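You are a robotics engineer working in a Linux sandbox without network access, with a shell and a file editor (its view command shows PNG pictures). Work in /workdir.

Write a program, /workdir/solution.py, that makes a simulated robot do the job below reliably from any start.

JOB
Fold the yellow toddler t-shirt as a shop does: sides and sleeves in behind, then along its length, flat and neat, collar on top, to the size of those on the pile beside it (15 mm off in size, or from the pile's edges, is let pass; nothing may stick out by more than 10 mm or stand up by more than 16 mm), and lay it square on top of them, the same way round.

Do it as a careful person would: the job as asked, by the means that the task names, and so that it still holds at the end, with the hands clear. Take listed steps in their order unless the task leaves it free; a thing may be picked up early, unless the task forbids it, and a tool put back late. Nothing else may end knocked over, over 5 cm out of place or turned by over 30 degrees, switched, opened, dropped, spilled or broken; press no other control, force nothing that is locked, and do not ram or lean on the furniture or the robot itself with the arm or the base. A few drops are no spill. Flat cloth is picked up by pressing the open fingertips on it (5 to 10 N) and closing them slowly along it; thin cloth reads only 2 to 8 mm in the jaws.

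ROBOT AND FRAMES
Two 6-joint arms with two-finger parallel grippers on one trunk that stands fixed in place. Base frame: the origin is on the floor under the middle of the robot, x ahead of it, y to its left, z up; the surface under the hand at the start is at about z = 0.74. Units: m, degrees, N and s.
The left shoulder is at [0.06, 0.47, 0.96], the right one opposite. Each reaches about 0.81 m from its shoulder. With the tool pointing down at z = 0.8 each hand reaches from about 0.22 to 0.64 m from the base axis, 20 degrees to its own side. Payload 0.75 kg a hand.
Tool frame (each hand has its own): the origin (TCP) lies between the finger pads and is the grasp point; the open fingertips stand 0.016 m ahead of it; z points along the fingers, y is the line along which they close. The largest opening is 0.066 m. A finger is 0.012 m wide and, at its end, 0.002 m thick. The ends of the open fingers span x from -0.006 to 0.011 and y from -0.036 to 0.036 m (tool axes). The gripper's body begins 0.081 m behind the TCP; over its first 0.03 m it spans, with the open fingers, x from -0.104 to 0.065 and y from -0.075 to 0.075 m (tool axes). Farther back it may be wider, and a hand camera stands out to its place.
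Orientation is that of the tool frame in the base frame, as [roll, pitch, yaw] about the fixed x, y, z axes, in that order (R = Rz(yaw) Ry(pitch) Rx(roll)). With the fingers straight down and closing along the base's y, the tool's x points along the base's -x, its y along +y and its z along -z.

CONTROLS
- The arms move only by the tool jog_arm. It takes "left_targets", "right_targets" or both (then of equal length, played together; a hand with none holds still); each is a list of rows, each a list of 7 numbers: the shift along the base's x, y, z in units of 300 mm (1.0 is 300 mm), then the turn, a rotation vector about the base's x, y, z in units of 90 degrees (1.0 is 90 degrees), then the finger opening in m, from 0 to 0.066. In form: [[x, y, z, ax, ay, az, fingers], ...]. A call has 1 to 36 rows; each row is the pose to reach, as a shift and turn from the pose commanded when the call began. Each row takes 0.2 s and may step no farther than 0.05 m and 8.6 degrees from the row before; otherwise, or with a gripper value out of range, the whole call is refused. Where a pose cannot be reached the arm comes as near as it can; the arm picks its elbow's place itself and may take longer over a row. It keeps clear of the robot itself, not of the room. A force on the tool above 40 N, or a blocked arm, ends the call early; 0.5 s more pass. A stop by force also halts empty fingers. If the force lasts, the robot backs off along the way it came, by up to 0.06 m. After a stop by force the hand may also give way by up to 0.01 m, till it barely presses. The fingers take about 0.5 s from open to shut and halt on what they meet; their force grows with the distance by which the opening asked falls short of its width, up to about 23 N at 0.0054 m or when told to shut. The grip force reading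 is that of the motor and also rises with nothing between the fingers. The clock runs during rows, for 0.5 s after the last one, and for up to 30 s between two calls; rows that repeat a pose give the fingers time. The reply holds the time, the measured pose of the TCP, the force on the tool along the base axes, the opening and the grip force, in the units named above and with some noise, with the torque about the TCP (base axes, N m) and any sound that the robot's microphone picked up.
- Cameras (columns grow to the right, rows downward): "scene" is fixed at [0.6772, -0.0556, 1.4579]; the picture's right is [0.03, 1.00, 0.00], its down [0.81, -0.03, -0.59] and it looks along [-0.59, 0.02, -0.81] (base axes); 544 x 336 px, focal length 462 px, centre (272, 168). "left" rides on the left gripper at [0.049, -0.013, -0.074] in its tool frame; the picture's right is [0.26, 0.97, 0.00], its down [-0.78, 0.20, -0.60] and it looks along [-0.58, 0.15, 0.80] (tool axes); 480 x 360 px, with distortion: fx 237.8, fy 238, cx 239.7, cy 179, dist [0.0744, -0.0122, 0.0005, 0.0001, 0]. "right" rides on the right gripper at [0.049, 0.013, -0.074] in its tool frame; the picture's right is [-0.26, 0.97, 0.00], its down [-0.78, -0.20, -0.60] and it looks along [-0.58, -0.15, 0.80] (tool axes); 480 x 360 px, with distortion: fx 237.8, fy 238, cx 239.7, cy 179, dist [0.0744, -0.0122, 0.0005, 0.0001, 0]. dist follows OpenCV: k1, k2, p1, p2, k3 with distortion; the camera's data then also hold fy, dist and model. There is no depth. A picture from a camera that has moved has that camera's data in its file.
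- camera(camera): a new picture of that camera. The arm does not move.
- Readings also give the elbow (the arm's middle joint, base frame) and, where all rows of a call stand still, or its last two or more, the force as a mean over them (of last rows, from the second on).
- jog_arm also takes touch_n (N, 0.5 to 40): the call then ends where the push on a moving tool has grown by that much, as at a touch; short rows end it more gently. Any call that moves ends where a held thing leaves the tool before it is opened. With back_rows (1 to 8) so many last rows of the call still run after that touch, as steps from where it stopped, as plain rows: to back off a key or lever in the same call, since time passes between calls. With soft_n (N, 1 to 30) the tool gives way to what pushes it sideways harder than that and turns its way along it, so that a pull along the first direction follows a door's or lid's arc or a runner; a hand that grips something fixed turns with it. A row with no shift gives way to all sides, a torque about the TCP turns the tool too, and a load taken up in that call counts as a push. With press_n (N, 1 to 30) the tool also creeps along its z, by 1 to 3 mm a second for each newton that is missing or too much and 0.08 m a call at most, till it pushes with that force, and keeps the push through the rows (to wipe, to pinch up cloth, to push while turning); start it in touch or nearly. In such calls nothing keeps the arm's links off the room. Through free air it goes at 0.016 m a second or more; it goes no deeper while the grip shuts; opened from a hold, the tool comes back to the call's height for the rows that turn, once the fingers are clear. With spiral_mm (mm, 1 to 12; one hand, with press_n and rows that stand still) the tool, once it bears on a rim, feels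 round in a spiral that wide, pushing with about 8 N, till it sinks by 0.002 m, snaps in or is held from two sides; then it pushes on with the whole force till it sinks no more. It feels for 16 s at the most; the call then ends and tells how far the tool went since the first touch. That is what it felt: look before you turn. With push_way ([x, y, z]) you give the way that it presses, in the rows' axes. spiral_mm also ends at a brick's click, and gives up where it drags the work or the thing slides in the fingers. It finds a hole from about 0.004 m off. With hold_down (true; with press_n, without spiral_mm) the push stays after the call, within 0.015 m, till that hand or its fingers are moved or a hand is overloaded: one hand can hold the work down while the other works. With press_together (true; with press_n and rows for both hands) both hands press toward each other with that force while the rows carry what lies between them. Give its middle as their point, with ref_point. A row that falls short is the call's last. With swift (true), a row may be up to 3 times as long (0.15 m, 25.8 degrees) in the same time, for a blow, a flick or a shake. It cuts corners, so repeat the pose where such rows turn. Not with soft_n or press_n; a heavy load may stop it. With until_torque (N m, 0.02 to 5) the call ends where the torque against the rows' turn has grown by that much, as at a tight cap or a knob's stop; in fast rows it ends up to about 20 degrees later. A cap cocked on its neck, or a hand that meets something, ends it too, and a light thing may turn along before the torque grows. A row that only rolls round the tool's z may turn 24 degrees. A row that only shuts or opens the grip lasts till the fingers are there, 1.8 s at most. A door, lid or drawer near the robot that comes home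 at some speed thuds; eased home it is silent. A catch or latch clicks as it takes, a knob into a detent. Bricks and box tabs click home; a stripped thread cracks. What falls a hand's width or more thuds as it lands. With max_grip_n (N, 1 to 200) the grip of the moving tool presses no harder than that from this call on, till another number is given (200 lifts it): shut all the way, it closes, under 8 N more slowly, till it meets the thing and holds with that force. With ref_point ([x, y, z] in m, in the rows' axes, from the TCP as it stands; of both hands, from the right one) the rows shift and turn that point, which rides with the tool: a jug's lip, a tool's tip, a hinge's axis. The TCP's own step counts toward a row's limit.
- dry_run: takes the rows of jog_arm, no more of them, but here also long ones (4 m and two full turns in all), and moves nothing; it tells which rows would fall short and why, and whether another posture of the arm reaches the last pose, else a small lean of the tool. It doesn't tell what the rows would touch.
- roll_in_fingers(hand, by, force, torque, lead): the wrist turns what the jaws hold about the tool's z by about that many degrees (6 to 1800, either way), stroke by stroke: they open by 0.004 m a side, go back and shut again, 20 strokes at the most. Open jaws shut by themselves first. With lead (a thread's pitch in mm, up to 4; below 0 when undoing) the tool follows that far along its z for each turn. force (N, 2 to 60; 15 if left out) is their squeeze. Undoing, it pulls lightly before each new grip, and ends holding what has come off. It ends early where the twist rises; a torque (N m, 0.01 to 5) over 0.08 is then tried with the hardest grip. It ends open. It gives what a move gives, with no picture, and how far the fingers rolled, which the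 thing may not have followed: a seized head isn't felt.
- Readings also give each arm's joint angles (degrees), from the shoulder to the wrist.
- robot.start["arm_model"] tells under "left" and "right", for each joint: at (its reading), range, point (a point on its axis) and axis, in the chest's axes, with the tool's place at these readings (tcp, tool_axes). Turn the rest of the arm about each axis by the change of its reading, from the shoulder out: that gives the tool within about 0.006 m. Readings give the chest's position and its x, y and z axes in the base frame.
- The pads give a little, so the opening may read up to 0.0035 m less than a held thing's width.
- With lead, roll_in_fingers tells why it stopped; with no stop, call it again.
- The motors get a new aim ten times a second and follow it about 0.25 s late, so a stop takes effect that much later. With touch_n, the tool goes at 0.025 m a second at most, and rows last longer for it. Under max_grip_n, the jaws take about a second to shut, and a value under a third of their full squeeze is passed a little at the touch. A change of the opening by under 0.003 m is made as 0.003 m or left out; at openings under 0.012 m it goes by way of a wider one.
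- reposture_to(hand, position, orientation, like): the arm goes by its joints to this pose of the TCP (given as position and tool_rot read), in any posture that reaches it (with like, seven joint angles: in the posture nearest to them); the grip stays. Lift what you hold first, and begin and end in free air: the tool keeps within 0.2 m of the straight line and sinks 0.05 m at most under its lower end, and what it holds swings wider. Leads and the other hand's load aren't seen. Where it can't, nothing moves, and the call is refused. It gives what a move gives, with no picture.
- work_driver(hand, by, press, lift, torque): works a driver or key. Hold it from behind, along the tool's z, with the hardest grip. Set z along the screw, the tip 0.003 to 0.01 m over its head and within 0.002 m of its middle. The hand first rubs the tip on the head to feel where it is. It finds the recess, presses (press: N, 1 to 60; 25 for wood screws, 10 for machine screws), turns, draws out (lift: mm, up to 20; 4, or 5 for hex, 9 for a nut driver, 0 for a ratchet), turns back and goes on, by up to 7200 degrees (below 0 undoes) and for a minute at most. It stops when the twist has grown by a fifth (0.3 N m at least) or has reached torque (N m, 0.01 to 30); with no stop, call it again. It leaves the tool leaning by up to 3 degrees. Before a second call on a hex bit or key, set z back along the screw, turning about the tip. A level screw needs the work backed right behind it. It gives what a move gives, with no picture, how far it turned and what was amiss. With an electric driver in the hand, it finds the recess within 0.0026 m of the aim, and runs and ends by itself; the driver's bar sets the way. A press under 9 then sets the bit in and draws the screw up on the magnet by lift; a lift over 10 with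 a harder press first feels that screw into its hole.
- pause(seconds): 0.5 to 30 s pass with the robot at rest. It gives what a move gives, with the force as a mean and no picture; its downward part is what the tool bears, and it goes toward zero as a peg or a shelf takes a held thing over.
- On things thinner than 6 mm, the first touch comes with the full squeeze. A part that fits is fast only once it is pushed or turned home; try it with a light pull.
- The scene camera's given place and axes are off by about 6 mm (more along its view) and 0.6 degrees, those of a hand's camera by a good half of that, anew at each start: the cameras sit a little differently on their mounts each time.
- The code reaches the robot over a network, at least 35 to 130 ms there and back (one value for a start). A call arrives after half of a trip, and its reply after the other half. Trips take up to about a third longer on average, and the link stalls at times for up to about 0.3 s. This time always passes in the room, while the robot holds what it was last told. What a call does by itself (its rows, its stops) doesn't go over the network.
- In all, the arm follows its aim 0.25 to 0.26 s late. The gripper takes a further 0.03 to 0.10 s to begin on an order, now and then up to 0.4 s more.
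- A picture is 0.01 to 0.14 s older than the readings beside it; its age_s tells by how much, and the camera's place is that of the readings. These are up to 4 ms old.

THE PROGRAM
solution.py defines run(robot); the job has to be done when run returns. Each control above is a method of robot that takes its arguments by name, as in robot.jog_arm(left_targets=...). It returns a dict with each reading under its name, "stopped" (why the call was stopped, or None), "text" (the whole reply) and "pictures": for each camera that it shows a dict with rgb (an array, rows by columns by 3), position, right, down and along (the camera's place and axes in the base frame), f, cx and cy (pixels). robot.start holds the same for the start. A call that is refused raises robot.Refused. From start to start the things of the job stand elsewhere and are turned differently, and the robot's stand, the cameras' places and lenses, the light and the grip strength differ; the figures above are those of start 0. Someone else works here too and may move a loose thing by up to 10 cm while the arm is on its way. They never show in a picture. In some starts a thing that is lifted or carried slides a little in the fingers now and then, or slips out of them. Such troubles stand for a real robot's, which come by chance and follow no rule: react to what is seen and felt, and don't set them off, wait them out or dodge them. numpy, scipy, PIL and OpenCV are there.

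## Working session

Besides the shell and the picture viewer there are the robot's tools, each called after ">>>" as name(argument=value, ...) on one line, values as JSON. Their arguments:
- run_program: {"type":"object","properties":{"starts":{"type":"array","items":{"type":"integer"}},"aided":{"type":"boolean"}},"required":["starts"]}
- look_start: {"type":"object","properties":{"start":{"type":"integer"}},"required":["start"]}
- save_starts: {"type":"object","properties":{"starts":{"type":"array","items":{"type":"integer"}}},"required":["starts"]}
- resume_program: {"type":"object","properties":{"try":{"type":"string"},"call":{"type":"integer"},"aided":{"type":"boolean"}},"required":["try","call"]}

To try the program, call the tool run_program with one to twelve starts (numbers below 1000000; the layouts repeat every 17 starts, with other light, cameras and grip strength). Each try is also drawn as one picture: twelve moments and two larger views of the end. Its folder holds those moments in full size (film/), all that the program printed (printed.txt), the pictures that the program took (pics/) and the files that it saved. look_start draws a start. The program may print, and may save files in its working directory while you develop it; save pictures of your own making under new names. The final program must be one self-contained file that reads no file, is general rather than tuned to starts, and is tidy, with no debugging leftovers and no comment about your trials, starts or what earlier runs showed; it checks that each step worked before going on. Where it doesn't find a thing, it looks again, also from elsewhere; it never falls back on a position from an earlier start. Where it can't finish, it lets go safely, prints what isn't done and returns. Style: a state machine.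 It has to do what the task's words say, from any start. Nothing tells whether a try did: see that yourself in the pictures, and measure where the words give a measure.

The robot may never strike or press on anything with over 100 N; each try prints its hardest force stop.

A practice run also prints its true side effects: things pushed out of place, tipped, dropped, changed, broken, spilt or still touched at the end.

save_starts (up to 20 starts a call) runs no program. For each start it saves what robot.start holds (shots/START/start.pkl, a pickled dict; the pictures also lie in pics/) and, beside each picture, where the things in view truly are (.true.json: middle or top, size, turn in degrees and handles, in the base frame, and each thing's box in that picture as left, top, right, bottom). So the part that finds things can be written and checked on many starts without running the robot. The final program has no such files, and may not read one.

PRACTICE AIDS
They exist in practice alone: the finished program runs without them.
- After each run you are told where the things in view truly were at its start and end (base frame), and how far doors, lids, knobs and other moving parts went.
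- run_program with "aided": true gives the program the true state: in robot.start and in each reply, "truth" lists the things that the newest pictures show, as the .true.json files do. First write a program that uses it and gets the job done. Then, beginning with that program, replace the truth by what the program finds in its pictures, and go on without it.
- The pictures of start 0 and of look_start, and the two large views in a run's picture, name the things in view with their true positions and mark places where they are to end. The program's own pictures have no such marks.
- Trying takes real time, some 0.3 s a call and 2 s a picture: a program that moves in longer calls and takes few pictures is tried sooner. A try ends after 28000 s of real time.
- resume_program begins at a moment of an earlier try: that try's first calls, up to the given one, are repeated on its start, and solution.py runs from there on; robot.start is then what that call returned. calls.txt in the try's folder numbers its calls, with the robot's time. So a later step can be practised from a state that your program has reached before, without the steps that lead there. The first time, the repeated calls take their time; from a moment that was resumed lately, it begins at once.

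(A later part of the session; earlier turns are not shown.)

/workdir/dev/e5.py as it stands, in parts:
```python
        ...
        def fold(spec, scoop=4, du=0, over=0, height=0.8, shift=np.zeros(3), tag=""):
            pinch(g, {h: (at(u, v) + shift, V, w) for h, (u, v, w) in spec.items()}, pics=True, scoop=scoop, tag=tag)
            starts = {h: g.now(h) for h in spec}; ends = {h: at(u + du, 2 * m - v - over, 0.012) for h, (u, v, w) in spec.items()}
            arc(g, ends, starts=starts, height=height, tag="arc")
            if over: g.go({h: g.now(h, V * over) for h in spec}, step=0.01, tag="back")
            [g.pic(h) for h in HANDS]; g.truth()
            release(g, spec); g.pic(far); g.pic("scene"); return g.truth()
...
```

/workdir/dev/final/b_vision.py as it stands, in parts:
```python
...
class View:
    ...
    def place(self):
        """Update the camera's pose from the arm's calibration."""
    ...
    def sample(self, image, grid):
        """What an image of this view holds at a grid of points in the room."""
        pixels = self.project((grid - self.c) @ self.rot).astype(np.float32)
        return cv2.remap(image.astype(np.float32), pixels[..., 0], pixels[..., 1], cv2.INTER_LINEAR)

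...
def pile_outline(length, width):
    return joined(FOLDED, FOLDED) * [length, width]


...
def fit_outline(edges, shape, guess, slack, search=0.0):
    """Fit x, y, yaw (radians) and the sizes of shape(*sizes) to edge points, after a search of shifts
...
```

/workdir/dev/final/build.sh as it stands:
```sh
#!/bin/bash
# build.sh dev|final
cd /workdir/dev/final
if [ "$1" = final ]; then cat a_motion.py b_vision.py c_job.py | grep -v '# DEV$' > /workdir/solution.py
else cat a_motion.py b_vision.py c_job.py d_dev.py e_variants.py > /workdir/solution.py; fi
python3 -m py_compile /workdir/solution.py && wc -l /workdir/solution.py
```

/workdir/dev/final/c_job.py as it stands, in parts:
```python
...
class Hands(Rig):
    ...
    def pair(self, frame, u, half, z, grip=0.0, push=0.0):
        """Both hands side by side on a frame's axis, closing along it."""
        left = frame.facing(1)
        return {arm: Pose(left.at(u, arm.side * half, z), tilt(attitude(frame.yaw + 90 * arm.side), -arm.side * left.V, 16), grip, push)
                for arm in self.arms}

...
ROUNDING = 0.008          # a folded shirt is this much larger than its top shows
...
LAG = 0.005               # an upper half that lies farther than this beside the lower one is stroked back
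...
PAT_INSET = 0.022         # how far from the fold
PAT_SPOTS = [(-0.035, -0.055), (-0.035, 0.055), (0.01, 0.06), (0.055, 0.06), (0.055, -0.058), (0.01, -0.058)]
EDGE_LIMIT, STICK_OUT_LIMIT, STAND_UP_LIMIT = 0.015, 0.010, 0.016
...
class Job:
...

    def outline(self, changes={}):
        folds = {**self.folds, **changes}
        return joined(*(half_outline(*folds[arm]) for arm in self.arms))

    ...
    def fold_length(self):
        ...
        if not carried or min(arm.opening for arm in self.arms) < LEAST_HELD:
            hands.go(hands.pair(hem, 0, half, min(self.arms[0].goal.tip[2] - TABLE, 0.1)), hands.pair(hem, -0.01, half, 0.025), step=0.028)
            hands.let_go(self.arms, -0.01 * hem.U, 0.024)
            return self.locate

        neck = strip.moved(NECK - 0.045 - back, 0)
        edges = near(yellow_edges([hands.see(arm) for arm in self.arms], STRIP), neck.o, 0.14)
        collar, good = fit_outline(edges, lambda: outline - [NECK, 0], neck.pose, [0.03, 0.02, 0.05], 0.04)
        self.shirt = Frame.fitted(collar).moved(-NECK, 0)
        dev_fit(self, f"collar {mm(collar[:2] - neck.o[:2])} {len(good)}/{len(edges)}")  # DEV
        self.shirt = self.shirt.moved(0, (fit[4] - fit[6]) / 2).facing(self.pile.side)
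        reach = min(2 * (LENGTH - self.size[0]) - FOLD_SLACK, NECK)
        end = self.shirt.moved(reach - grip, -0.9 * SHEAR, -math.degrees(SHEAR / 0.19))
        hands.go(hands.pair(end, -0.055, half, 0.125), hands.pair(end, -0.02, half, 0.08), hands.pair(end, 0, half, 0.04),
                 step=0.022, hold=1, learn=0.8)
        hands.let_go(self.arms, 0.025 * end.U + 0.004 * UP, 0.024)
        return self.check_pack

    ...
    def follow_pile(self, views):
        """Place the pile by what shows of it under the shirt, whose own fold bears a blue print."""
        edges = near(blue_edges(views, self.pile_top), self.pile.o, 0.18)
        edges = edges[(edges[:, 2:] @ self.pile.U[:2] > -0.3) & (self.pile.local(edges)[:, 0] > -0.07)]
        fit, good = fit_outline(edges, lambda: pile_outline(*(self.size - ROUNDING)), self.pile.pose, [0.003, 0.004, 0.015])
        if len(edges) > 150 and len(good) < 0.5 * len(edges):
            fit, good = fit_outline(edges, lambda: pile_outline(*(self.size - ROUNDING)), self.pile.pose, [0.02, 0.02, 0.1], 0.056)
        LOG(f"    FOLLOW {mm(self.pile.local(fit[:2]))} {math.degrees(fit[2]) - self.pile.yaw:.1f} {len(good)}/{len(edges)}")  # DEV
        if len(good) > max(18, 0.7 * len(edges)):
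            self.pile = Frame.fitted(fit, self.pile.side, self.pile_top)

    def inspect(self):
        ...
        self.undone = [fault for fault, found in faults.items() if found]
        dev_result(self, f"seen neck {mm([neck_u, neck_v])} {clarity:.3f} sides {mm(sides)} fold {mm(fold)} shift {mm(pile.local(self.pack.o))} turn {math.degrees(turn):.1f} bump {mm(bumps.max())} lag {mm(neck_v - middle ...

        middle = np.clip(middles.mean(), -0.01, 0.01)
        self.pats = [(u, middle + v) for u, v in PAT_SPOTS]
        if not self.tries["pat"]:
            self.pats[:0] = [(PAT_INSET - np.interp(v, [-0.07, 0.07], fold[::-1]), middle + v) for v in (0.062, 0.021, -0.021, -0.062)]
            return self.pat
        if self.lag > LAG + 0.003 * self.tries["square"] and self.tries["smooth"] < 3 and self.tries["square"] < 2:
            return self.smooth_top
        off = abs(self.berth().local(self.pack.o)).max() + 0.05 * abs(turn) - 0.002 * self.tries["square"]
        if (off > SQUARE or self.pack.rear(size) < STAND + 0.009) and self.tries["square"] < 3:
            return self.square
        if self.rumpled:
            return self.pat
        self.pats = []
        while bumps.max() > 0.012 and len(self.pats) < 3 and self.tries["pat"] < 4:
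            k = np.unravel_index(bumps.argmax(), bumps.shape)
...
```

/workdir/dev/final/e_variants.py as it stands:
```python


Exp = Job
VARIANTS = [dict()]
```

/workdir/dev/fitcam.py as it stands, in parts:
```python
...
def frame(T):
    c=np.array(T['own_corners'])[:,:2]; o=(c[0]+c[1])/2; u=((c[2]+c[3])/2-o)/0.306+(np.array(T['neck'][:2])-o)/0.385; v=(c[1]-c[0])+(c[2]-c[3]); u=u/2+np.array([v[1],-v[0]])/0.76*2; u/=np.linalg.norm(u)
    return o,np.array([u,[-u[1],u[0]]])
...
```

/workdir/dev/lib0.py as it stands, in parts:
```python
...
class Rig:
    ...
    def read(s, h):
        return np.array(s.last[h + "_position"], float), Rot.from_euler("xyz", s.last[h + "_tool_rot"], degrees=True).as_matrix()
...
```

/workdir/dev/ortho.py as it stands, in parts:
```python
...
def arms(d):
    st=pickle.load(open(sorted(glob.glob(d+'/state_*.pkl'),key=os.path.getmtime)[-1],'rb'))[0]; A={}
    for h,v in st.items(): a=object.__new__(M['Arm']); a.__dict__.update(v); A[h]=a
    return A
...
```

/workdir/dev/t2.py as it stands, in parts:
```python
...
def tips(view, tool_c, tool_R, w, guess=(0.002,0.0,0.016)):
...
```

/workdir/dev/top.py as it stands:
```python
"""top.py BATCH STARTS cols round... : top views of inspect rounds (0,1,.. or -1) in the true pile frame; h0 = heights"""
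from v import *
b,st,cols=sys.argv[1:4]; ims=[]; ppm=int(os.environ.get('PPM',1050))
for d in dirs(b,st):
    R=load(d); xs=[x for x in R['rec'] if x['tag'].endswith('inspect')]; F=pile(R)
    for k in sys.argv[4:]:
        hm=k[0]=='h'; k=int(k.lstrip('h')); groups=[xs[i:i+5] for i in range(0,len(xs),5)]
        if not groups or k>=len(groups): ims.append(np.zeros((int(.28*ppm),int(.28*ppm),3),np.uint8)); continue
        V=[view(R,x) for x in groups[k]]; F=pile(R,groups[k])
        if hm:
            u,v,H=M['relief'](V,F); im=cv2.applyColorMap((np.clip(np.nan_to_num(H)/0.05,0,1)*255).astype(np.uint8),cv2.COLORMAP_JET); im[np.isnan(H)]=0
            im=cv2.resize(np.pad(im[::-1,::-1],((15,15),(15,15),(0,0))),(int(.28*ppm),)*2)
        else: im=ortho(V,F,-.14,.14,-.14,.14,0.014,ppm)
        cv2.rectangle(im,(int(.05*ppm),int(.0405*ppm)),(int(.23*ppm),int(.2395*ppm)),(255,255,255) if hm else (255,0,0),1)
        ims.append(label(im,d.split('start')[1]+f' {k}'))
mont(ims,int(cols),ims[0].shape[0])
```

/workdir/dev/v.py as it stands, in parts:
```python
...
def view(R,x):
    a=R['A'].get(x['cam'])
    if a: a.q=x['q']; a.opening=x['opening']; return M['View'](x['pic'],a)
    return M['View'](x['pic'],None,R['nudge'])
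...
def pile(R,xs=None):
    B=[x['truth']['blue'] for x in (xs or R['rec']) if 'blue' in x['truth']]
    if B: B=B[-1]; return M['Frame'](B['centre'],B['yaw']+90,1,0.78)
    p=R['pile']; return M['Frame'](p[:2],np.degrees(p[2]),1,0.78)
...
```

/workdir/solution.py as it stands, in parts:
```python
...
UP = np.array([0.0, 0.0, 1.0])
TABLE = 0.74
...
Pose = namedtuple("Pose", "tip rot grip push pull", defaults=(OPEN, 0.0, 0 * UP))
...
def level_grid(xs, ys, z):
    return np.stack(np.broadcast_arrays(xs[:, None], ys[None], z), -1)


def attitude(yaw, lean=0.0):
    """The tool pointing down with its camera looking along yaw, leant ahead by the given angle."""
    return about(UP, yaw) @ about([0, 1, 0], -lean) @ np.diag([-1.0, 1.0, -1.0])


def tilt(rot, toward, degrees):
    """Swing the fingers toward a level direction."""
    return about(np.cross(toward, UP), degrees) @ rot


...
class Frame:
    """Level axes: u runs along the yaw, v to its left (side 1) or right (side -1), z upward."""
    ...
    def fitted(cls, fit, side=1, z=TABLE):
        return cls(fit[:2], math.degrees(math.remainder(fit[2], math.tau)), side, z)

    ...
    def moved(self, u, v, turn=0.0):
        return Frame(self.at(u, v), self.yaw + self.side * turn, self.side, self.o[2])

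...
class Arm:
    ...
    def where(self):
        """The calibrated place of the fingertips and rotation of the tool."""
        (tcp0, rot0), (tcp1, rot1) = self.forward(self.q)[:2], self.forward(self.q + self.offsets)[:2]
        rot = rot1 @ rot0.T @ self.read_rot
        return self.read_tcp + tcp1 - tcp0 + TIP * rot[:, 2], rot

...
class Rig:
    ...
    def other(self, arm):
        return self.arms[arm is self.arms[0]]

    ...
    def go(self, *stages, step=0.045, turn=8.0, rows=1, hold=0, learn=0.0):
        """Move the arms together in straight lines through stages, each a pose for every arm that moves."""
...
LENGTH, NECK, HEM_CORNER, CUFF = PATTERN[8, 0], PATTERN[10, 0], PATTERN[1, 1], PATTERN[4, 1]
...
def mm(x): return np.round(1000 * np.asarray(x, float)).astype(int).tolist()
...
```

```bash
cd /workdir/dev; python3 rounds.py 027 | cut -c1-175; PPM=1400 python3 top.py 027 all 4 -1
```

```text
# 3074 L 14 [('0.0077', '4 scoop 8')] [('-53', '4'), ('-56', '3')] [72, 80, 91, 85, 11] [197, 172]
   sh [-2, 2]   t  6.6 lag  15 [0, 10]  [[85, 96], [92, 81]]     | c [-14, 2]   u -104 75 v 95 -84 nk 17 top 53 m [0, -3] pat
   sh [-5, 2]   t  6.9 lag  15 [0, 9]   [[82, 97], [91, 81]]     | c [-16, 1]   u -108 79 v 95 -89 nk 20 top 32 m [1, -4] smo [-1, -20] 0.0 [1, -20, 0]
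   sh [-5, -2]  t  6.3 lag   7 [7, 7]   [[79, 93], [93, 86]]     | c [-16, -4]  u -106 79 v 95 -90 nk 10 top 32 m [1, -3] squ [9, 5] -7.2 [9, 2, 0]
   sh [-1, -2]  t  3.5 lag   6 [8, 0]   [[81, 91], [92, 87]]     | c [-12, -2]  u -96 80 v 91 -87 nk 6 top 32 m [1, -3] pat
   sh [-1, -2]  t  3.3 lag   4 [7, 0]   [[81, 92], [92, 88]]     | c [-13, -2]  u -97 79 v 91 -88 nk 5 top 32 m [1, -3] 
# 3092 L 15 [('0.0073', '4 scoop 8')] [('-51', '12'), ('-61', '1')] [77, 77, 82, 84, 7] [198, 169]
   sh [-3, 3]   t  5.3 lag  15 [0, 0]   [[83, 93], [88, 76]]     | c [-14, 2]   u -103 75 v 94 -77 nk 20 top 62 m [0, -3] pat
   sh [-5, 3]   t  5.8 lag  14 [0, 0]   [[82, 93], [88, 77]]     | c [-17, 0]   u -105 72 v 93 -92 nk 20 top 31 m [0, -3] smo [6, -19] 0.0 [9, -14, 0]
   sh [-3, -2]  t  4.2 lag   8 [4, 0]   [[79, 88], [90, 84]]     | c [-16, -5]  u -101 73 v 88 -94 nk 9 top 31 m [0, -3] squ [4, 6] -5.6 [5, 4, 0]
   sh [-3, -2]  t  3.6 lag   8 [5, 0]   [[79, 88], [90, 84]]     | c [-14, -5]  u -101 74 v 88 -93 nk 8 top 30 m [0, -3] pat
   sh [-3, -2]  t  3.7 lag   9 [5, 0]   [[79, 87], [90, 85]]     | c [-15, -4]  u -99 72 v 88 -94 nk 8 top 30 m [0, -3] 
# 3100 L 6 [('0.0071', '-1 scoop 4')] [('-54', '35'), ('-66', '28'), ('-78', '14'), ('-86', '2')] [70, 73, 90, 90, 13] [202, 174]
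   sh [-1, -4]  t  6.6 lag   7 [0, 5]   [[79, 96], [99, 93]]     | c [-15, 0]   u -108 76 v 102 -89 nk 10 top 46 m [0, 10] pat
   sh [-5, -3]  t  5.4 lag   7 [0, 0]   [[82, 96], [98, 92]]     | c [-17, -1]  u -110 76 v 103 -90 nk 10 top 30 m [0, 8] smo [-3, -11] 0.0 [-4, -11, 1]
   sh [-6, -3]  t  5.3 lag   6 [6, 0]   [[82, 95], [98, 92]]     | c [-18, -3]  u -110 77 v 95 -91 nk 5 top 30 m [0, 7] squ [10, 4] -5.4 [10, 3, 0]
   sh [-2, -2]  t  3.3 lag   4 [5, 0]   [[84, 95], [95, 92]]     | c [-14, 0]   u -103 77 v 93 -87 nk 4 top 31 m [0, 7] pat
   sh [-4, -2]  t  2.9 lag   2 [5, 0]   [[85, 95], [95, 93]]     | c [-15, 0]   u -103 77 v 93 -87 nk 3 top 30 m [1, 7] 
# 3120 L 9 [('0.0073', '4 scoop 8')] [('-56', '35'), ('-68', '17'), ('-80', '0')] [80, 84, 85, 91, 9] [204, 178]
   sh [4, -5]   t  3.1 lag   6 [0, 0]   [[85, 93], [98, 99]]     | c [-9, -4]   u -96 84 v 96 -93 nk 0 top 55 m [8, 3] pat
   sh [1, -5]   t  2.8 lag   3 [0, 0]   [[85, 93], [100, 101]]   | c [-11, -5]  u -100 83 v 93 -97 nk 0 top 36 m [8, 3] squ [0, 10] -2.8 [3, 8, 0]
   sh [1, -3]   t  1.8 lag   3 [0, 0]   [[87, 95], [94, 98]]     | c [-13, -1]  u -100 80 v 96 -92 nk 1 top 37 m [7, 3] pat
   sh [0, -3]   t  1.5 lag   2 [0, 0]   [[87, 94], [94, 98]]     | c [-13, -2]  u -100 80 v 94 -92 nk 1 top 37 m [7, 3] pat
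   sh [-1, -4]  t  1.6 lag   2 [0, 0]   [[86, 94], [95, 100]]    | c [-14, -2]  u -101 79 v 93 -94 nk 0 top 32 m [7, 3] pat
   sh [-1, -4]  t  1.5 lag   1 [0, 0]   [[86, 93], [95, 100]]    | c [-15, -4]  u -101 79 v 93 -94 nk 0 top 32 m [7, 3] 
# 3129 L 1 [('0.0080', '4 scoop 8')] [('-53', '0')] [69, 79, 89, 90, 14] [193, 171]
   sh [-3, 1]   t  7.0 lag  10 [0, 0]   [[77, 95], [89, 78]]     | c [-12, -2]  u -105 81 v 94 -90 nk 14 top 45 m [-3, -4] pat
   sh [-5, 0]   t  7.7 lag   9 [0, 0]   [[75, 95], [90, 79]]     | c [-14, -3]  u -107 81 v 95 -94 nk 15 top 30 m [-3, -3] smo [4, -14] 0.0 [5, -13, 0]
   sh [-6, -6]  t  6.7 lag   8 [5, 0]   [[70, 90], [95, 88]]     | c [-14, -7]  u -105 84 v 91 -97 nk 4 top 30 m [-3, -2] squ [5, 12] -6.9 [7, 11, 0]
   sh [0, -3]   t  2.2 lag   7 [5, 0]   [[76, 88], [89, 89]]     | c [-10, -4]  u -95 84 v 86 -88 nk 1 top 31 m [-4, -3] pat
   sh [0, -4]   t  1.9 lag   6 [5, 0]   [[76, 88], [89, 90]]     | c [-10, -4]  u -96 83 v 86 -88 nk 1 top 29 m [-4, -3] 
# 3149 L 4 [('0.0074', '4 scoop 8')] [('-52', '22'), ('-64', '4'), ('-67', '0')] [62, 74, 86, 94, 7] [197, 170]
   sh [5, 0]    t  3.4 lag  -7 [0, 0]   [[85, 99], [91, 91]]     | c [-8, 1]    u -98 76 v 103 -89 nk -3 top 51 m [7, 4] pat
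   sh [3, 0]    t  4.7 lag  -5 [0, 0]   [[83, 100], [91, 91]]    | c [-11, -1]  u -100 79 v 93 -89 nk 0 top 32 m [7, 4] squ [-5, 0] -8.2 [-5, -1, 0]
   sh [0, 0]    t  3.8 lag  -8 [0, 0]   [[83, 99], [91, 91]]     | c [-11, -2]  u -100 80 v 91 -91 nk -5 top 34 m [8, 3] pat
   sh [0, 0]    t  3.7 lag  -5 [0, 0]   [[83, 100], [91, 91]]    | c [-12, -2]  u -100 80 v 91 -91 nk -4 top 32 m [8, 3] pat
   sh [0, 0]    t  3.6 lag  -6 [0, 0]   [[83, 100], [91, 91]]    | c [-12, -2]  u -100 80 v 91 -91 nk -4 top 32 m [8, 3] 
# 3167 L 5 [('0.0065', '4 scoop 8')] [('-51', '16'), ('-63', '-3')] [69, 80, 84, 90, 14] [204, 168]
   sh [6, 6]    t  1.4 lag   4 [0, 0]   [[87, 96], [76, 83]]     | c [-4, 8]    u -95 85 v 95 -76 nk 10 top 43 m [2, -2] pat
   sh [5, 6]    t  2.0 lag   4 [0, 0]   [[87, 97], [76, 83]]     | c [-6, 7]    u -98 84 v 95 -77 nk 10 top 29 m [2, -2] squ [-8, -8] -2.0 [-10, -8, 1]
   sh [1, 0]    t -0.5 lag   1 [0, 0]   [[85, 87], [80, 90]]     | c [-9, 2]    u -98 79 v 86 -83 nk 0 top 30 m [2, -2] pat
   sh [0, 0]    t -0.3 lag   1 [0, 0]   [[85, 88], [81, 91]]     | c [-9, 3]    u -98 79 v 85 -85 nk 1 top 28 m [2, -1] 
# 3182 L 3 [('0.0077', '4 scoop 8')] [('-55', '5'), ('-59', '2')] [76, 87, 81, 86, 8] [194, 176]
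   sh [3, 6]    t  0.3 lag  12 [0, 0]   [[89, 93], [77, 82]]     | c [-7, 7]    u -91 81 v 95 -78 nk 12 top 53 m [1, -5] pat
   sh [0, 6]    t  0.6 lag  10 [0, 0]   [[88, 94], [76, 83]]     | c [-10, 6]   u -95 78 v 96 -77 nk 13 top 32 m [1, -5] smo [5, -15] 0.0 [5, -12, 0]
   sh [1, 0]    t -0.2 lag   6 [0, 0]   [[84, 85], [82, 89]]     | c [-9, -1]   u -94 85 v 82 -78 nk 2 top 31 m [1, -5] smo [3, -10] 0.0 [4, -9, -1]
   sh [0, -1]   t -0.5 lag   1 [0, 0]   [[84, 83], [82, 89]]     | c [-9, -1]   u -94 85 v 82 -78 nk 0 top 31 m [1, -5] 
# 3206 L 10 [('0.0075', '4 scoop 8')] [('-56', '10'), ('-64', '2')] [78, 80, 90, 91, 15] [204, 179]
   sh [6, 0]    t  1.9 lag   6 [0, 0]   [[90, 93], [90, 92]]     | c [-7, 1]    u -96 85 v 87 -86 nk 1 top 46 m [1, -5] pat
   sh [3, 0]    t  1.9 lag   2 [6, 0]   [[91, 94], [91, 94]]     | c [-8, -1]   u -99 82 v 92 -90 nk 0 top 29 m [1, -5] pat
   sh [3, 0]    t  1.7 lag   2 [6, 0]   [[91, 94], [91, 94]]     | c [-8, -1]   u -99 80 v 92 -92 nk 0 top 27 m [1, -5] 
# 3229 L 16 [('0.0068', '4 scoop 8')] [('-56', '23'), ('-68', '3')] [77, 88, 81, 81, 10] [201, 178]
   sh [4, 5]    t -0.5 lag   5 [0, 0]   [[93, 96], [81, 87]]     | c [-8, 7]    u -89 86 v 91 -82 nk 6 top 45 m [-3, 6] pat
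   sh [1, 4]    t -0.8 lag   4 [0, 0]   [[92, 96], [83, 89]]     | c [-11, 5]   u -95 82 v 91 -84 nk 6 top 30 m [-3, 6] 
# 3237 L 7 [('0.0073', '4 scoop 8')] [('-55', '13'), ('-65', '-1')] [73, 80, 92, 90, 11] [201, 177]
   sh [7, 3]    t  4.9 lag   6 [0, 7]   [[90, 97], [91, 85]]     | c [-8, 6]    u -98 80 v 98 -80 nk 12 top 60 m [-2, 1] pat
   sh [4, 3]    t  4.4 lag   4 [0, 5]   [[91, 98], [91, 85]]     | c [-10, 4]   u -101 80 v 97 -87 nk 12 top 34 m [-2, 1] squ [-5, -6] -5.9 [-8, -5, 1]
   sh [-2, 1]   t  1.3 lag   0 [0, 0]   [[91, 92], [91, 89]]     | c [-15, 2]   u -102 80 v 91 -84 nk 4 top 34 m [-2, 1] pat
   sh [-2, 1]   t  1.5 lag   1 [0, 0]   [[91, 93], [92, 90]]     | c [-15, 2]   u -102 79 v 91 -85 nk 5 top 34 m [-2, 1] pat
   sh [-2, 0]   t  1.0 lag   1 [0, 0]   [[91, 93], [92, 89]]     | c [-16, 2]   u -102 79 v 91 -85 nk 5 top 30 m [-2, 1] 
# 3262 L 15 [('0.0075', '4 scoop 8')] [('-53', '-6')] [75, 85, 81, 86, 8] [204, 171]
   sh [3, 2]    t  0.9 lag  15 [0, 13]  [[87, 95], [90, 84]]     | c [-11, 4]   u -97 85 v 91 -87 nk 15 top 59 m [-4, -4] pat
   sh [1, 2]    t  1.9 lag  13 [0, 12]  [[85, 97], [88, 85]]     | c [-14, 2]   u -103 78 v 93 -88 nk 16 top 33 m [-4, -4] smo [6, -19] 0.0 [7, -17, 0]
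   sh [0, -6]   t  1.4 lag   7 [0, 7]   [[76, 85], [93, 90]]     | c [-13, -5]  u -100 74 v 86 -93 nk 2 top 32 m [-3, -3] smo [4, -11] 0.0 [6, -9, -1]
   sh [1, -7]   t  1.1 lag   7 [0, 0]   [[75, 82], [94, 91]]     | c [-13, -6]  u -100 81 v 83 -82 nk 1 top 32 m [-3, -3] smo [4, -11] 0.0 [5, -12, 0]
   sh [1, -11]  t  0.5 lag   6 [0, 0]   [[72, 77], [97, 95]]     | c [-13, -8]  u -101 81 v 80 -84 nk -1 top 32 m [-3, -1] squ [-7, 13] -0.5 [-9, 17, 1]
   sh [-1, -1]  t  3.0 lag   7 [0, 10]  [[80, 92], [90, 85]]     | c [-15, 2]   u -106 71 v 96 -84 nk 13 top 33 m [-3, -1] pat
   sh [-2, -1]  t  3.0 lag   8 [0, 8]   [[81, 93], [91, 86]]     | c [-16, 2]   u -105 69 v 97 -84 nk 13 top 33 m [-3, -1] 
```

View /tmp/a.png

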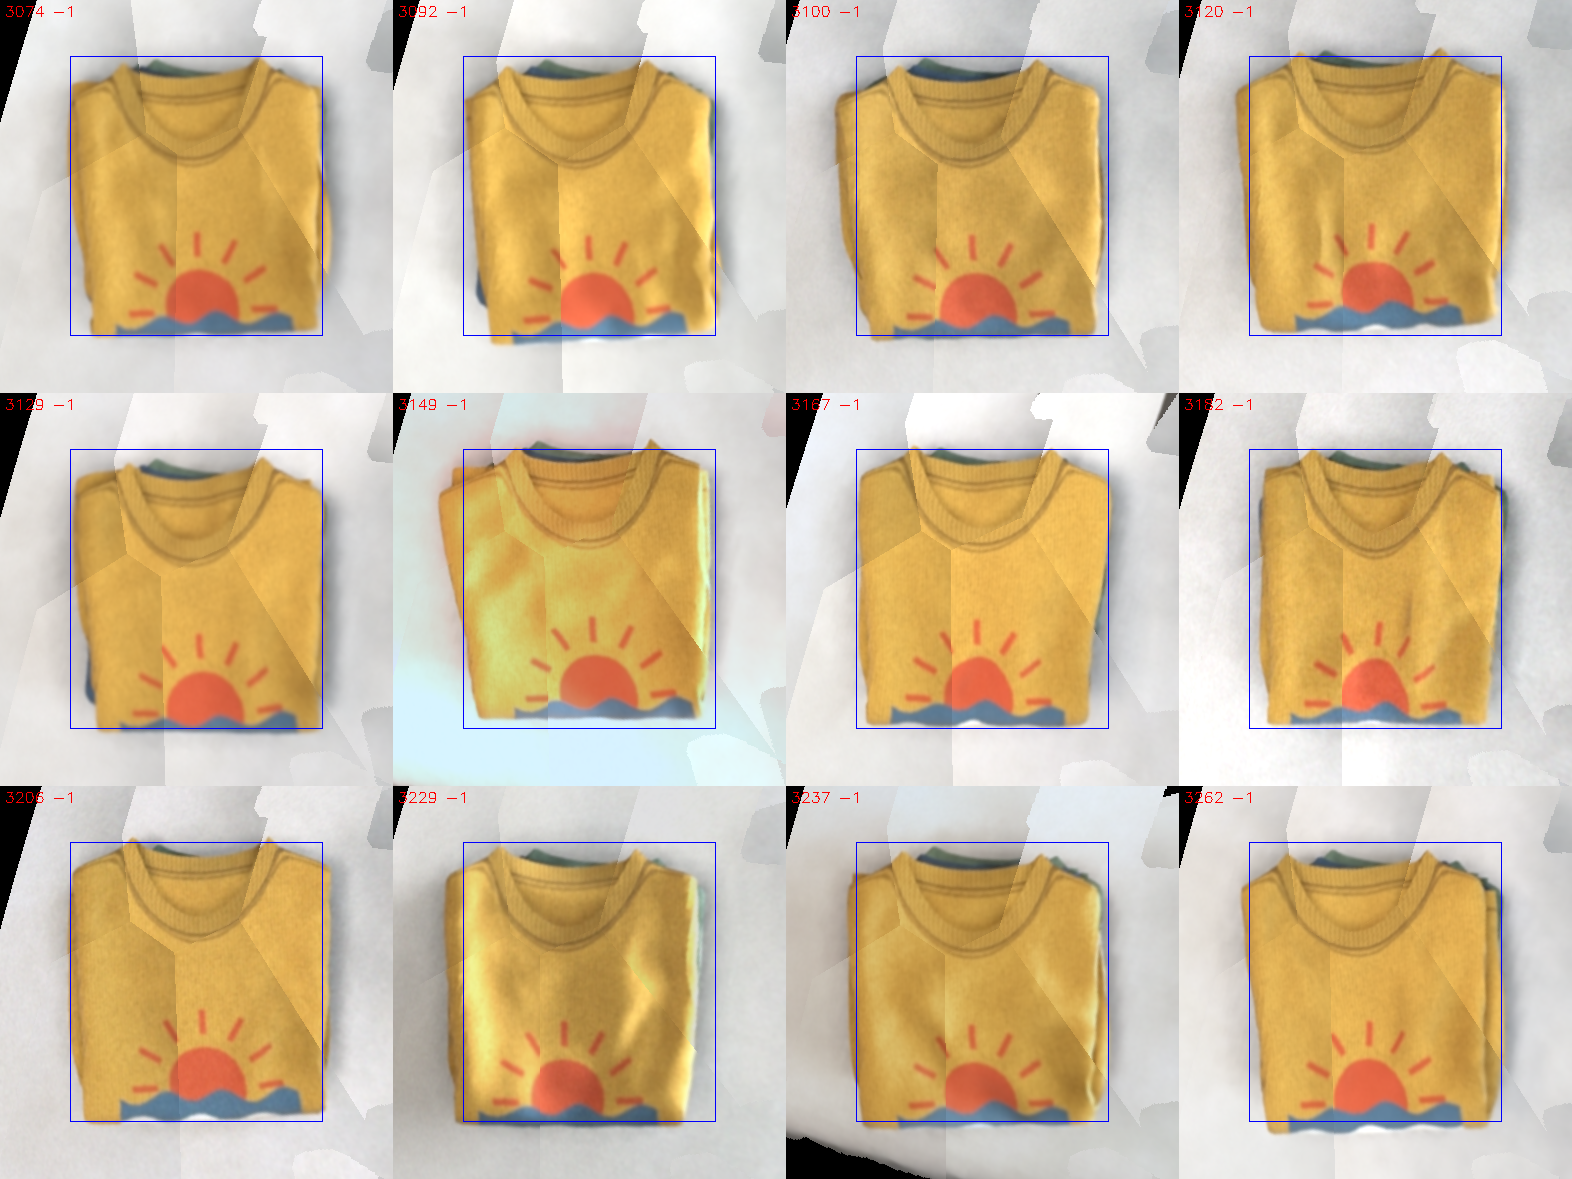

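```bash
cd /workdir/dev/final; cp c_job.py /tmp/c_job_027.py; grep -h "FIT collar" /workdir/runs/02[4-7]_*/log.txt | awk '{print $5}' | tr '\n' ' '; echo
python3 - <<'E'
s=open('c_job.py').read()
def rep(a,b):
    global s
    assert s.count(a)==1,a
    s=s.replace(a,b)
rep('''        if self.lag > LAG + 0.003 * self.tries["square"] and self.tries["smooth"] < 3 and self.tries["square"] < 2:
''','''        drags = self.tries["smooth"] + self.tries["square"]
        if self.lag > LAG + 0.003 * drags and drags < 3:
''')
rep('''    def outline(self, changes={}):
        folds = {**self.folds, **changes}
''','''    def outline(self, changes=None):
        folds = {**self.folds, **(changes or {})}
''')
rep('''        self.shirt = Frame.fitted(collar).moved(-NECK, 0)
''','''        self.shirt = (Frame.fitted(collar) if len(good) > 18 else neck).moved(-NECK, 0)
''')
open('c_job.py','w').write(s)
E
./build.sh final; cd /workdir; python3 -m pyflakes solution.py 2>&1 | head; python3 - <<'E'
import ast,re,collections
s=open('/workdir/solution.py').read(); t=ast.parse(s)
print('long',[(i+1,len(l)) for i,l in enumerate(s.split('\n')) if len(l)>130])
print([w for w in ('DEV','LOG','dev_','mm(','open(','truth','pickle') if w in s])
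words=collections.Counter(re.findall(r'\w+',s))
for n in ast.walk(t):
    if isinstance(n,(ast.FunctionDef,ast.ClassDef)) and words[n.name]<2 and not n.name.startswith('__'): print('unused def',n.name)
    if isinstance(n,ast.FunctionDef):
        st={x.id for x in ast.walk(n) if isinstance(x,ast.Name) and isinstance(x.ctx,ast.Store)}|{a.arg for a in n.args.args}
        ld={x.id for x in ast.walk(n) if isinstance(x,ast.Name) and isinstance(x.ctx,ast.Load)}
        u=st-ld-{'_','self','cls'}
        if u: print('unused local',n.name,u)
for n in t.body:
    if isinstance(n,ast.Assign):
        for x in ast.walk(n):
            if isinstance(x,ast.Name) and isinstance(x.ctx,ast.Store) and words[x.id]<2: print('unused const',x.id)
at=collections.Counter((x.attr,type(x.ctx).__name__) for x in ast.walk(t) if isinstance(x,ast.Attribute))
print('attrs never read',[a for (a,c) in at if c=='Store' and (a,'Load') not in at])
E
```

```text
132/198 206/207 191/202 133/214 196/212 212/214 192/204 202/222 156/161 158/221 191/205 206/212 212/215 152/169 189/209 173/201 210/217 206/212 210/211 183/229 210/213 197/219 199/211 157/224 211/221 190/201 179/209 202/207 193/208 210/212 182/215 212/214 206/221 212/216 168/206 213/215 211/212 205/212 179/206 207/213 208/216 161/165 197/217 211/214 197/223 203/207 183/185 212/216 
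1449 /workdir/solution.py
python3.13: No module named pyflakes
long [(522, 136), (641, 133), (799, 132), (823, 136), (966, 135), (1045, 131), (1051, 138), (1160, 139), (1354, 131), (1390, 135)]
[]
attrs never read []
```

```bash
cd /workdir; for n in 522 641 799 823 966 1045 1051 1160 1354 1390; do sed -n "${n}p" solution.py; done; cat dev/mock2.py | head -40
```

```text
    fold = [edge((out_u < -0.7) & (u < -0.05) & (sign * v > side - 0.03), -u, 0.8, half[0]) for sign, side in zip((1, -1), sides[:, 0])]
    votes = sum(view.sample(np.where(view.yellow, 1.0, np.where(view.dark, 0.0, -1.0)), level_grid(xs, ys, TABLE)) for view in views)
            at = start.tip + (tip - start.tip) * (1 - math.cos(math.pi * share)) / 2 + 0.8 * radius * math.sin(math.pi * share) * UP
        return {arm: Pose(left.at(u, arm.side * half, z), tilt(attitude(frame.yaw + 90 * arm.side), -arm.side * left.V, 16), grip, push)
                self.hands.go({arm: Pose(np.array([x, arm.side * y, z]), attitude(arm.side * yaw, -5)), self.hands.other(arm): parked})
            u, half, splay, goal = 0.30, 0.135, 45, place.moved(0, 0.3 * math.sin(math.radians(0.1 * shirt.yaw)), -0.1 * shirt.yaw)
            return {arm: Pose(tip, arm.within_reach(tip, attitude(frame.yaw - arm.side * splay)), 0.0, push) for arm, tip in tips.items()}
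            hands.go(hands.pair(hem, 0, half, min(self.arms[0].goal.tip[2] - TABLE, 0.1)), hands.pair(hem, -0.01, half, 0.025), step=0.028)
            fit, good = fit_outline(edges, lambda: pile_outline(*(self.size - ROUNDING)), self.pile.pose, [0.02, 0.02, 0.1], 0.056)
            self.pats[:0] = [(PAT_INSET - np.interp(v, [-0.07, 0.07], fold[::-1]), middle + v) for v in (0.062, 0.021, -0.021, -0.062)]
"""Ideal robot with a scripted, textured scene: python3 mock2.py START [faults...]"""
import sys, os, pickle, json, glob, math
import numpy as np, cv2
n = int(sys.argv[1]); faults = list(sys.argv[2:]); os.makedirs(f'/tmp/mock/start{n}', exist_ok=True); os.chdir(f'/tmp/mock/start{n}')
if os.path.exists('log.txt'): os.remove('log.txt')
S = {}; exec(open('/workdir/solution.py').read(), S)
M = {}; exec(open('/workdir/dev/lib1.py').read() + open('/workdir/dev/see2.py').read(), M); M['LOG'] = lambda x: None
Rot, rotv, Frame = M['Rot'], M['rotv'], S['Frame']
TEX = {k: cv2.imread(f'/workdir/dev/tex_{k}.png')[..., ::-1].astype(np.float32) for k in ('blue', 'yellow')}
noise = cv2.GaussianBlur(np.random.default_rng(0).normal(size=(294, 294)).astype(np.float32), (0, 0), 1.2)[..., None]
def fault(name):
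    if name in faults: faults.remove(name); print('FAULT', name); return True
def stack():
    f, out, job = sys._getframe(), [], None
    while f:
        out.append(f.f_code.co_name)
        if isinstance(f.f_locals.get('self'), S['Job']): job = f.f_locals['self']
        f = f.f_back
    return out, job
class Robot:
    class Refused(Exception): pass
    def __init__(s):
        d = pickle.load(open(f'/workdir/shots/{n % 17}/start.pkl', 'rb')); T = {}
        for f in glob.glob(f'/workdir/shots/{n % 17}/pics/*.true.json'):
            for t in json.load(open(f))['things']: T[t['name']] = t
        s.start = d; s.now = {k: v for k, v in d.items() if k != 'pictures'}
        s.arms = {h: M['Arm'](h, d) for h in ('left', 'right')}; s.t = 0; s.T = T
        s.cmd = {h: (a.read_p, a.read_R) for h, a in s.arms.items()}; s.q = {h: a.q for h, a in s.arms.items()}; s.cam = {}
        for h, a in s.arms.items():
            p = d['pictures'][h]; s.cam[h] = (a.read_R.T @ (p['position'] - a.read_p), a.read_R.T @ np.array([p['right'], p['down'], p['along']]).T)
        F = M['true_frame'](T['yellow toddler t-shirt']); s.F = Frame(F.o, F.yaw); s.folds = [(), ()]; s.pack = None; s.laid = s.lifted = False
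        B = PILES[n % 17]; s.P = Frame(B[:2], B[2])
        for c in d['pictures']: d['pictures'][c] = s.camera(c)['pictures'][c]
    def jog_arm(s, left_targets=None, right_targets=None, **kw):
        names, job = stack(); stop = None
        for h, rows in (('left', left_targets), ('right', right_targets)):
            if rows is None: continue
            assert 1 <= len(rows) <= 36; p0, R0 = s.cmd[h]; a = s.arms[h]; k = len(rows)
            for r in rows:
                p, R = p0 + 0.3 * np.array(r[:3]), rotv(np.array(r[3:6]) * math.pi / 2) @ R0
```

```bash
cd /workdir/dev/final; python3 - <<'E'
def edit(f,pairs):
    s=open(f).read()
    for a,b in pairs:
        assert s.count(a)==1,a
        s=s.replace(a,b)
    open(f,'w').write(s)
edit('b_vision.py',[
("-u, 0.8, half[0]) for sign, side in zip","-u, 0.8, half[0])\n            for sign, side in zip"),
("""    votes = sum(view.sample(np.where(view.yellow, 1.0, np.where(view.dark, 0.0, -1.0)), level_grid(xs, ys, TABLE)) for view in views)
""","""    grid = level_grid(xs, ys, TABLE)
    votes = sum(view.sample(np.where(view.yellow, 1.0, np.where(view.dark, 0.0, -1.0)), grid) for view in views)
""")])
edit('c_job.py',[
("""            at = start.tip + (tip - start.tip) * (1 - math.cos(math.pi * share)) / 2 + 0.8 * radius * math.sin(math.pi * share) * UP
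""","""            angle = math.pi * share
            at = start.tip + (tip - start.tip) * (1 - math.cos(angle)) / 2 + 0.8 * radius * math.sin(angle) * UP
"""),
("""        return {arm: Pose(left.at(u, arm.side * half, z), tilt(attitude(frame.yaw + 90 * arm.side), -arm.side * left.V, 16), grip, push)
                for arm in self.arms}
""","""        rots = {arm: tilt(attitude(frame.yaw + 90 * arm.side), -arm.side * left.V, 16) for arm in self.arms}
        return {arm: Pose(left.at(u, arm.side * half, z), rot, grip, push) for arm, rot in rots.items()}
"""),
("""                self.hands.go({arm: Pose(np.array([x, arm.side * y, z]), attitude(arm.side * yaw, -5)), self.hands.other(arm): parked})
""","""                post = Pose(np.array([x, arm.side * y, z]), attitude(arm.side * yaw, -5))
                self.hands.go({arm: post, self.hands.other(arm): parked})
"""),
("""            u, half, splay, goal = 0.30, 0.135, 45, place.moved(0, 0.3 * math.sin(math.radians(0.1 * shirt.yaw)), -0.1 * shirt.yaw)
""","""            excess = 0.1 * shirt.yaw
            u, half, splay, goal = 0.30, 0.135, 45, place.moved(0, 0.3 * math.sin(math.radians(excess)), -excess)
"""),
("""attitude(frame.yaw - arm.side * splay)), 0.0, push) for arm, tip in tips.items()}""","""attitude(frame.yaw - arm.side * splay)), 0.0, push)
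                    for arm, tip in tips.items()}"""),
("""            hands.go(hands.pair(hem, 0, half, min(self.arms[0].goal.tip[2] - TABLE, 0.1)), hands.pair(hem, -0.01, half, 0.025), step=0.028)
""","""            height = min(self.arms[0].goal.tip[2] - TABLE, 0.1)
            hands.go(hands.pair(hem, 0, half, height), hands.pair(hem, -0.01, half, 0.025), step=0.028)
"""),
("""        fit, good = fit_outline(edges, lambda: pile_outline(*(self.size - ROUNDING)), self.pile.pose, [0.003, 0.004, 0.015])
""","""        outline = pile_outline(*(self.size - ROUNDING))
        fit, good = fit_outline(edges, lambda: outline, self.pile.pose, [0.003, 0.004, 0.015])
"""),
("""lambda: pile_outline(*(self.size - ROUNDING)), self.pile.pose, [0.02, 0.02, 0.1], 0.056)""","""lambda: outline, self.pile.pose, [0.02, 0.02, 0.1], 0.056)"""),
("""            self.pats[:0] = [(PAT_INSET - np.interp(v, [-0.07, 0.07], fold[::-1]), middle + v) for v in (0.062, 0.021, -0.021, -0.062)]
""","""            self.pats[:0] = [(PAT_INSET - np.interp(v, [-0.07, 0.07], fold[::-1]), middle + v) for v in FOLD_SPOTS]
"""),
("""PAT_SPOTS = [""","""FOLD_SPOTS = (0.062, 0.021, -0.021, -0.062)    # where (v) the fold is patted, and then where (u, v) the rest
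PAT_SPOTS = ["""),
])
E
./build.sh final; cd /workdir; awk 'length>130' solution.py; sed -n 955,975p solution.py; (time python3 dev/mock2.py 3) 2>&1 | tail -8
```

```text
1458 /workdir/solution.py
            else:
                for arm, calibration in zip(self.arms, before):
                    arm.offsets, arm.mount = calibration
            for arm in self.arms:
                arm.goal = Pose(*arm.where(), arm.goal.grip)
        else:
            pose, self.smooth = fit_outline(yellow_edges(views, STRIP), self.outline, pose, [0.03, 0.03, 0.1], 0.024)[0], True
        self.shirt = Frame.fitted(pose)
        return views

    def find_pile(self, arms):
        """Look out to the side of these arms for the pile."""
        for x, y, z, yaw in ((0.40, 0.33, 1.05, 90), (0.42, 0.32, 1.12, 65), (0.36, 0.40, 1.05, 45)):
            for arm in arms:
                parked = Pose(np.array([0.40, -0.25 * arm.side, 0.92]), attitude(0))
                post = Pose(np.array([x, arm.side * y, z]), attitude(arm.side * yaw, -5))
                self.hands.go({arm: post, self.hands.other(arm): parked})
                views = [self.hands.see(arm)]
                middle, area = largest_patch(views, "blue", self.pile_top - 0.01)
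                if area > 0.5 * self.size.prod():
                    fit, good = fit_pile(blue_edges(views, self.pile_top), middle)
The shirt lies folded on the pile.
done, sim time 217.4 unused []

real	0m17.776s
user	0m17.889s
sys	0m0.292s
```

```bash
cd /workdir/runs/027_start3074; ls; ls pics | head -8; ls pics | wc -l; ls pics | tail -6; head -c 600 calls.txt; echo; cat pics/$(ls pics | grep 'right.json' | tail -1); echo; cat printed.txt; ls film; cat /workdir/dev/top.py
```

```text
calls.txt
film
film.png
log.txt
pics
printed.txt
rec.pkl
solution.py
000_left.json
000_left.png
000_right.json
000_right.png
000_scene.json
000_scene.png
002_left.json
002_left.png
154
227_right.json
227_right.png
229_right.json
229_right.png
231_right.json
231_right.png
1 1.6 s jog_arm
2 1.8 s camera
3 1.9 s camera
4 3.5 s jog_arm
5 3.6 s camera
6 3.8 s camera
7 6.0 s jog_arm
8 6.1 s camera
9 6.3 s camera
10 8.2 s jog_arm
11 8.3 s camera
12 8.5 s camera
13 12.8 s jog_arm
14 12.9 s camera
15 14.8 s jog_arm
16 14.9 s camera
17 16.1 s jog_arm
18 16.2 s camera
19 17.3 s jog_arm
20 17.4 s camera
21 21.4 s jog_arm
22 23.7 s jog_arm
23 28.4 s jog_arm
24 30.4 s jog_arm
25 30.5 s camera
26 30.7 s camera
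27 32.6 s jog_arm
28 32.7 s camera
29 32.9 s camera
30 35.4 s jog_arm
31 38.9 s jog_arm
32 40.3 s jog_arm
33 40.4 s camera
34 40.6 s camera
35 42.4 s jog_arm
36 42.5 s
{"position": [0.5699, -0.2743, 1.0684], "right": [0.97, -0.2377, -0.0503], "down": [-0.1984, -0.8945, 0.4006], "along": [-0.1402, -0.3787, -0.9149], "f": 237.8, "cx": 239.7, "cy": 179.0, "fy": 238.0, "dist": [0.0744, -0.0122, 0.0005, 0.0001, 0], "model": "radial", "age_s": 0.038}
The shirt lies folded on the pile.
00_0s.png
01_21s.png
02_40s.png
03_57s.png
04_78s.png
05_97s.png
06_117s.png
07_140s.png
08_169s.png
09_201s.png
10_242s.png
11_274s.png
"""top.py BATCH STARTS cols round... : top views of inspect rounds (0,1,.. or -1) in the true pile frame; h0 = heights"""
from v import *
b,st,cols=sys.argv[1:4]; ims=[]; ppm=int(os.environ.get('PPM',1050))
for d in dirs(b,st):
    R=load(d); xs=[x for x in R['rec'] if x['tag'].endswith('inspect')]; F=pile(R)
    for k in sys.argv[4:]:
        hm=k[0]=='h'; k=int(k.lstrip('h')); groups=[xs[i:i+5] for i in range(0,len(xs),5)]
        if not groups or k>=len(groups): ims.append(np.zeros((int(.28*ppm),int(.28*ppm),3),np.uint8)); continue
        V=[view(R,x) for x in groups[k]]; F=pile(R,groups[k])
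        if hm:
            u,v,H=M['relief'](V,F); im=cv2.applyColorMap((np.clip(np.nan_to_num(H)/0.05,0,1)*255).astype(np.uint8),cv2.COLORMAP_JET); im[np.isnan(H)]=0
            im=cv2.resize(np.pad(im[::-1,::-1],((15,15),(15,15),(0,0))),(int(.28*ppm),)*2)
        else: im=ortho(V,F,-.14,.14,-.14,.14,0.014,ppm)
        cv2.rectangle(im,(int(.05*ppm),int(.0405*ppm)),(int(.23*ppm),int(.2395*ppm)),(255,255,255) if hm else (255,0,0),1)
        ims.append(label(im,d.split('start')[1]+f' {k}'))
mont(ims,int(cols),ims[0].shape[0])
```

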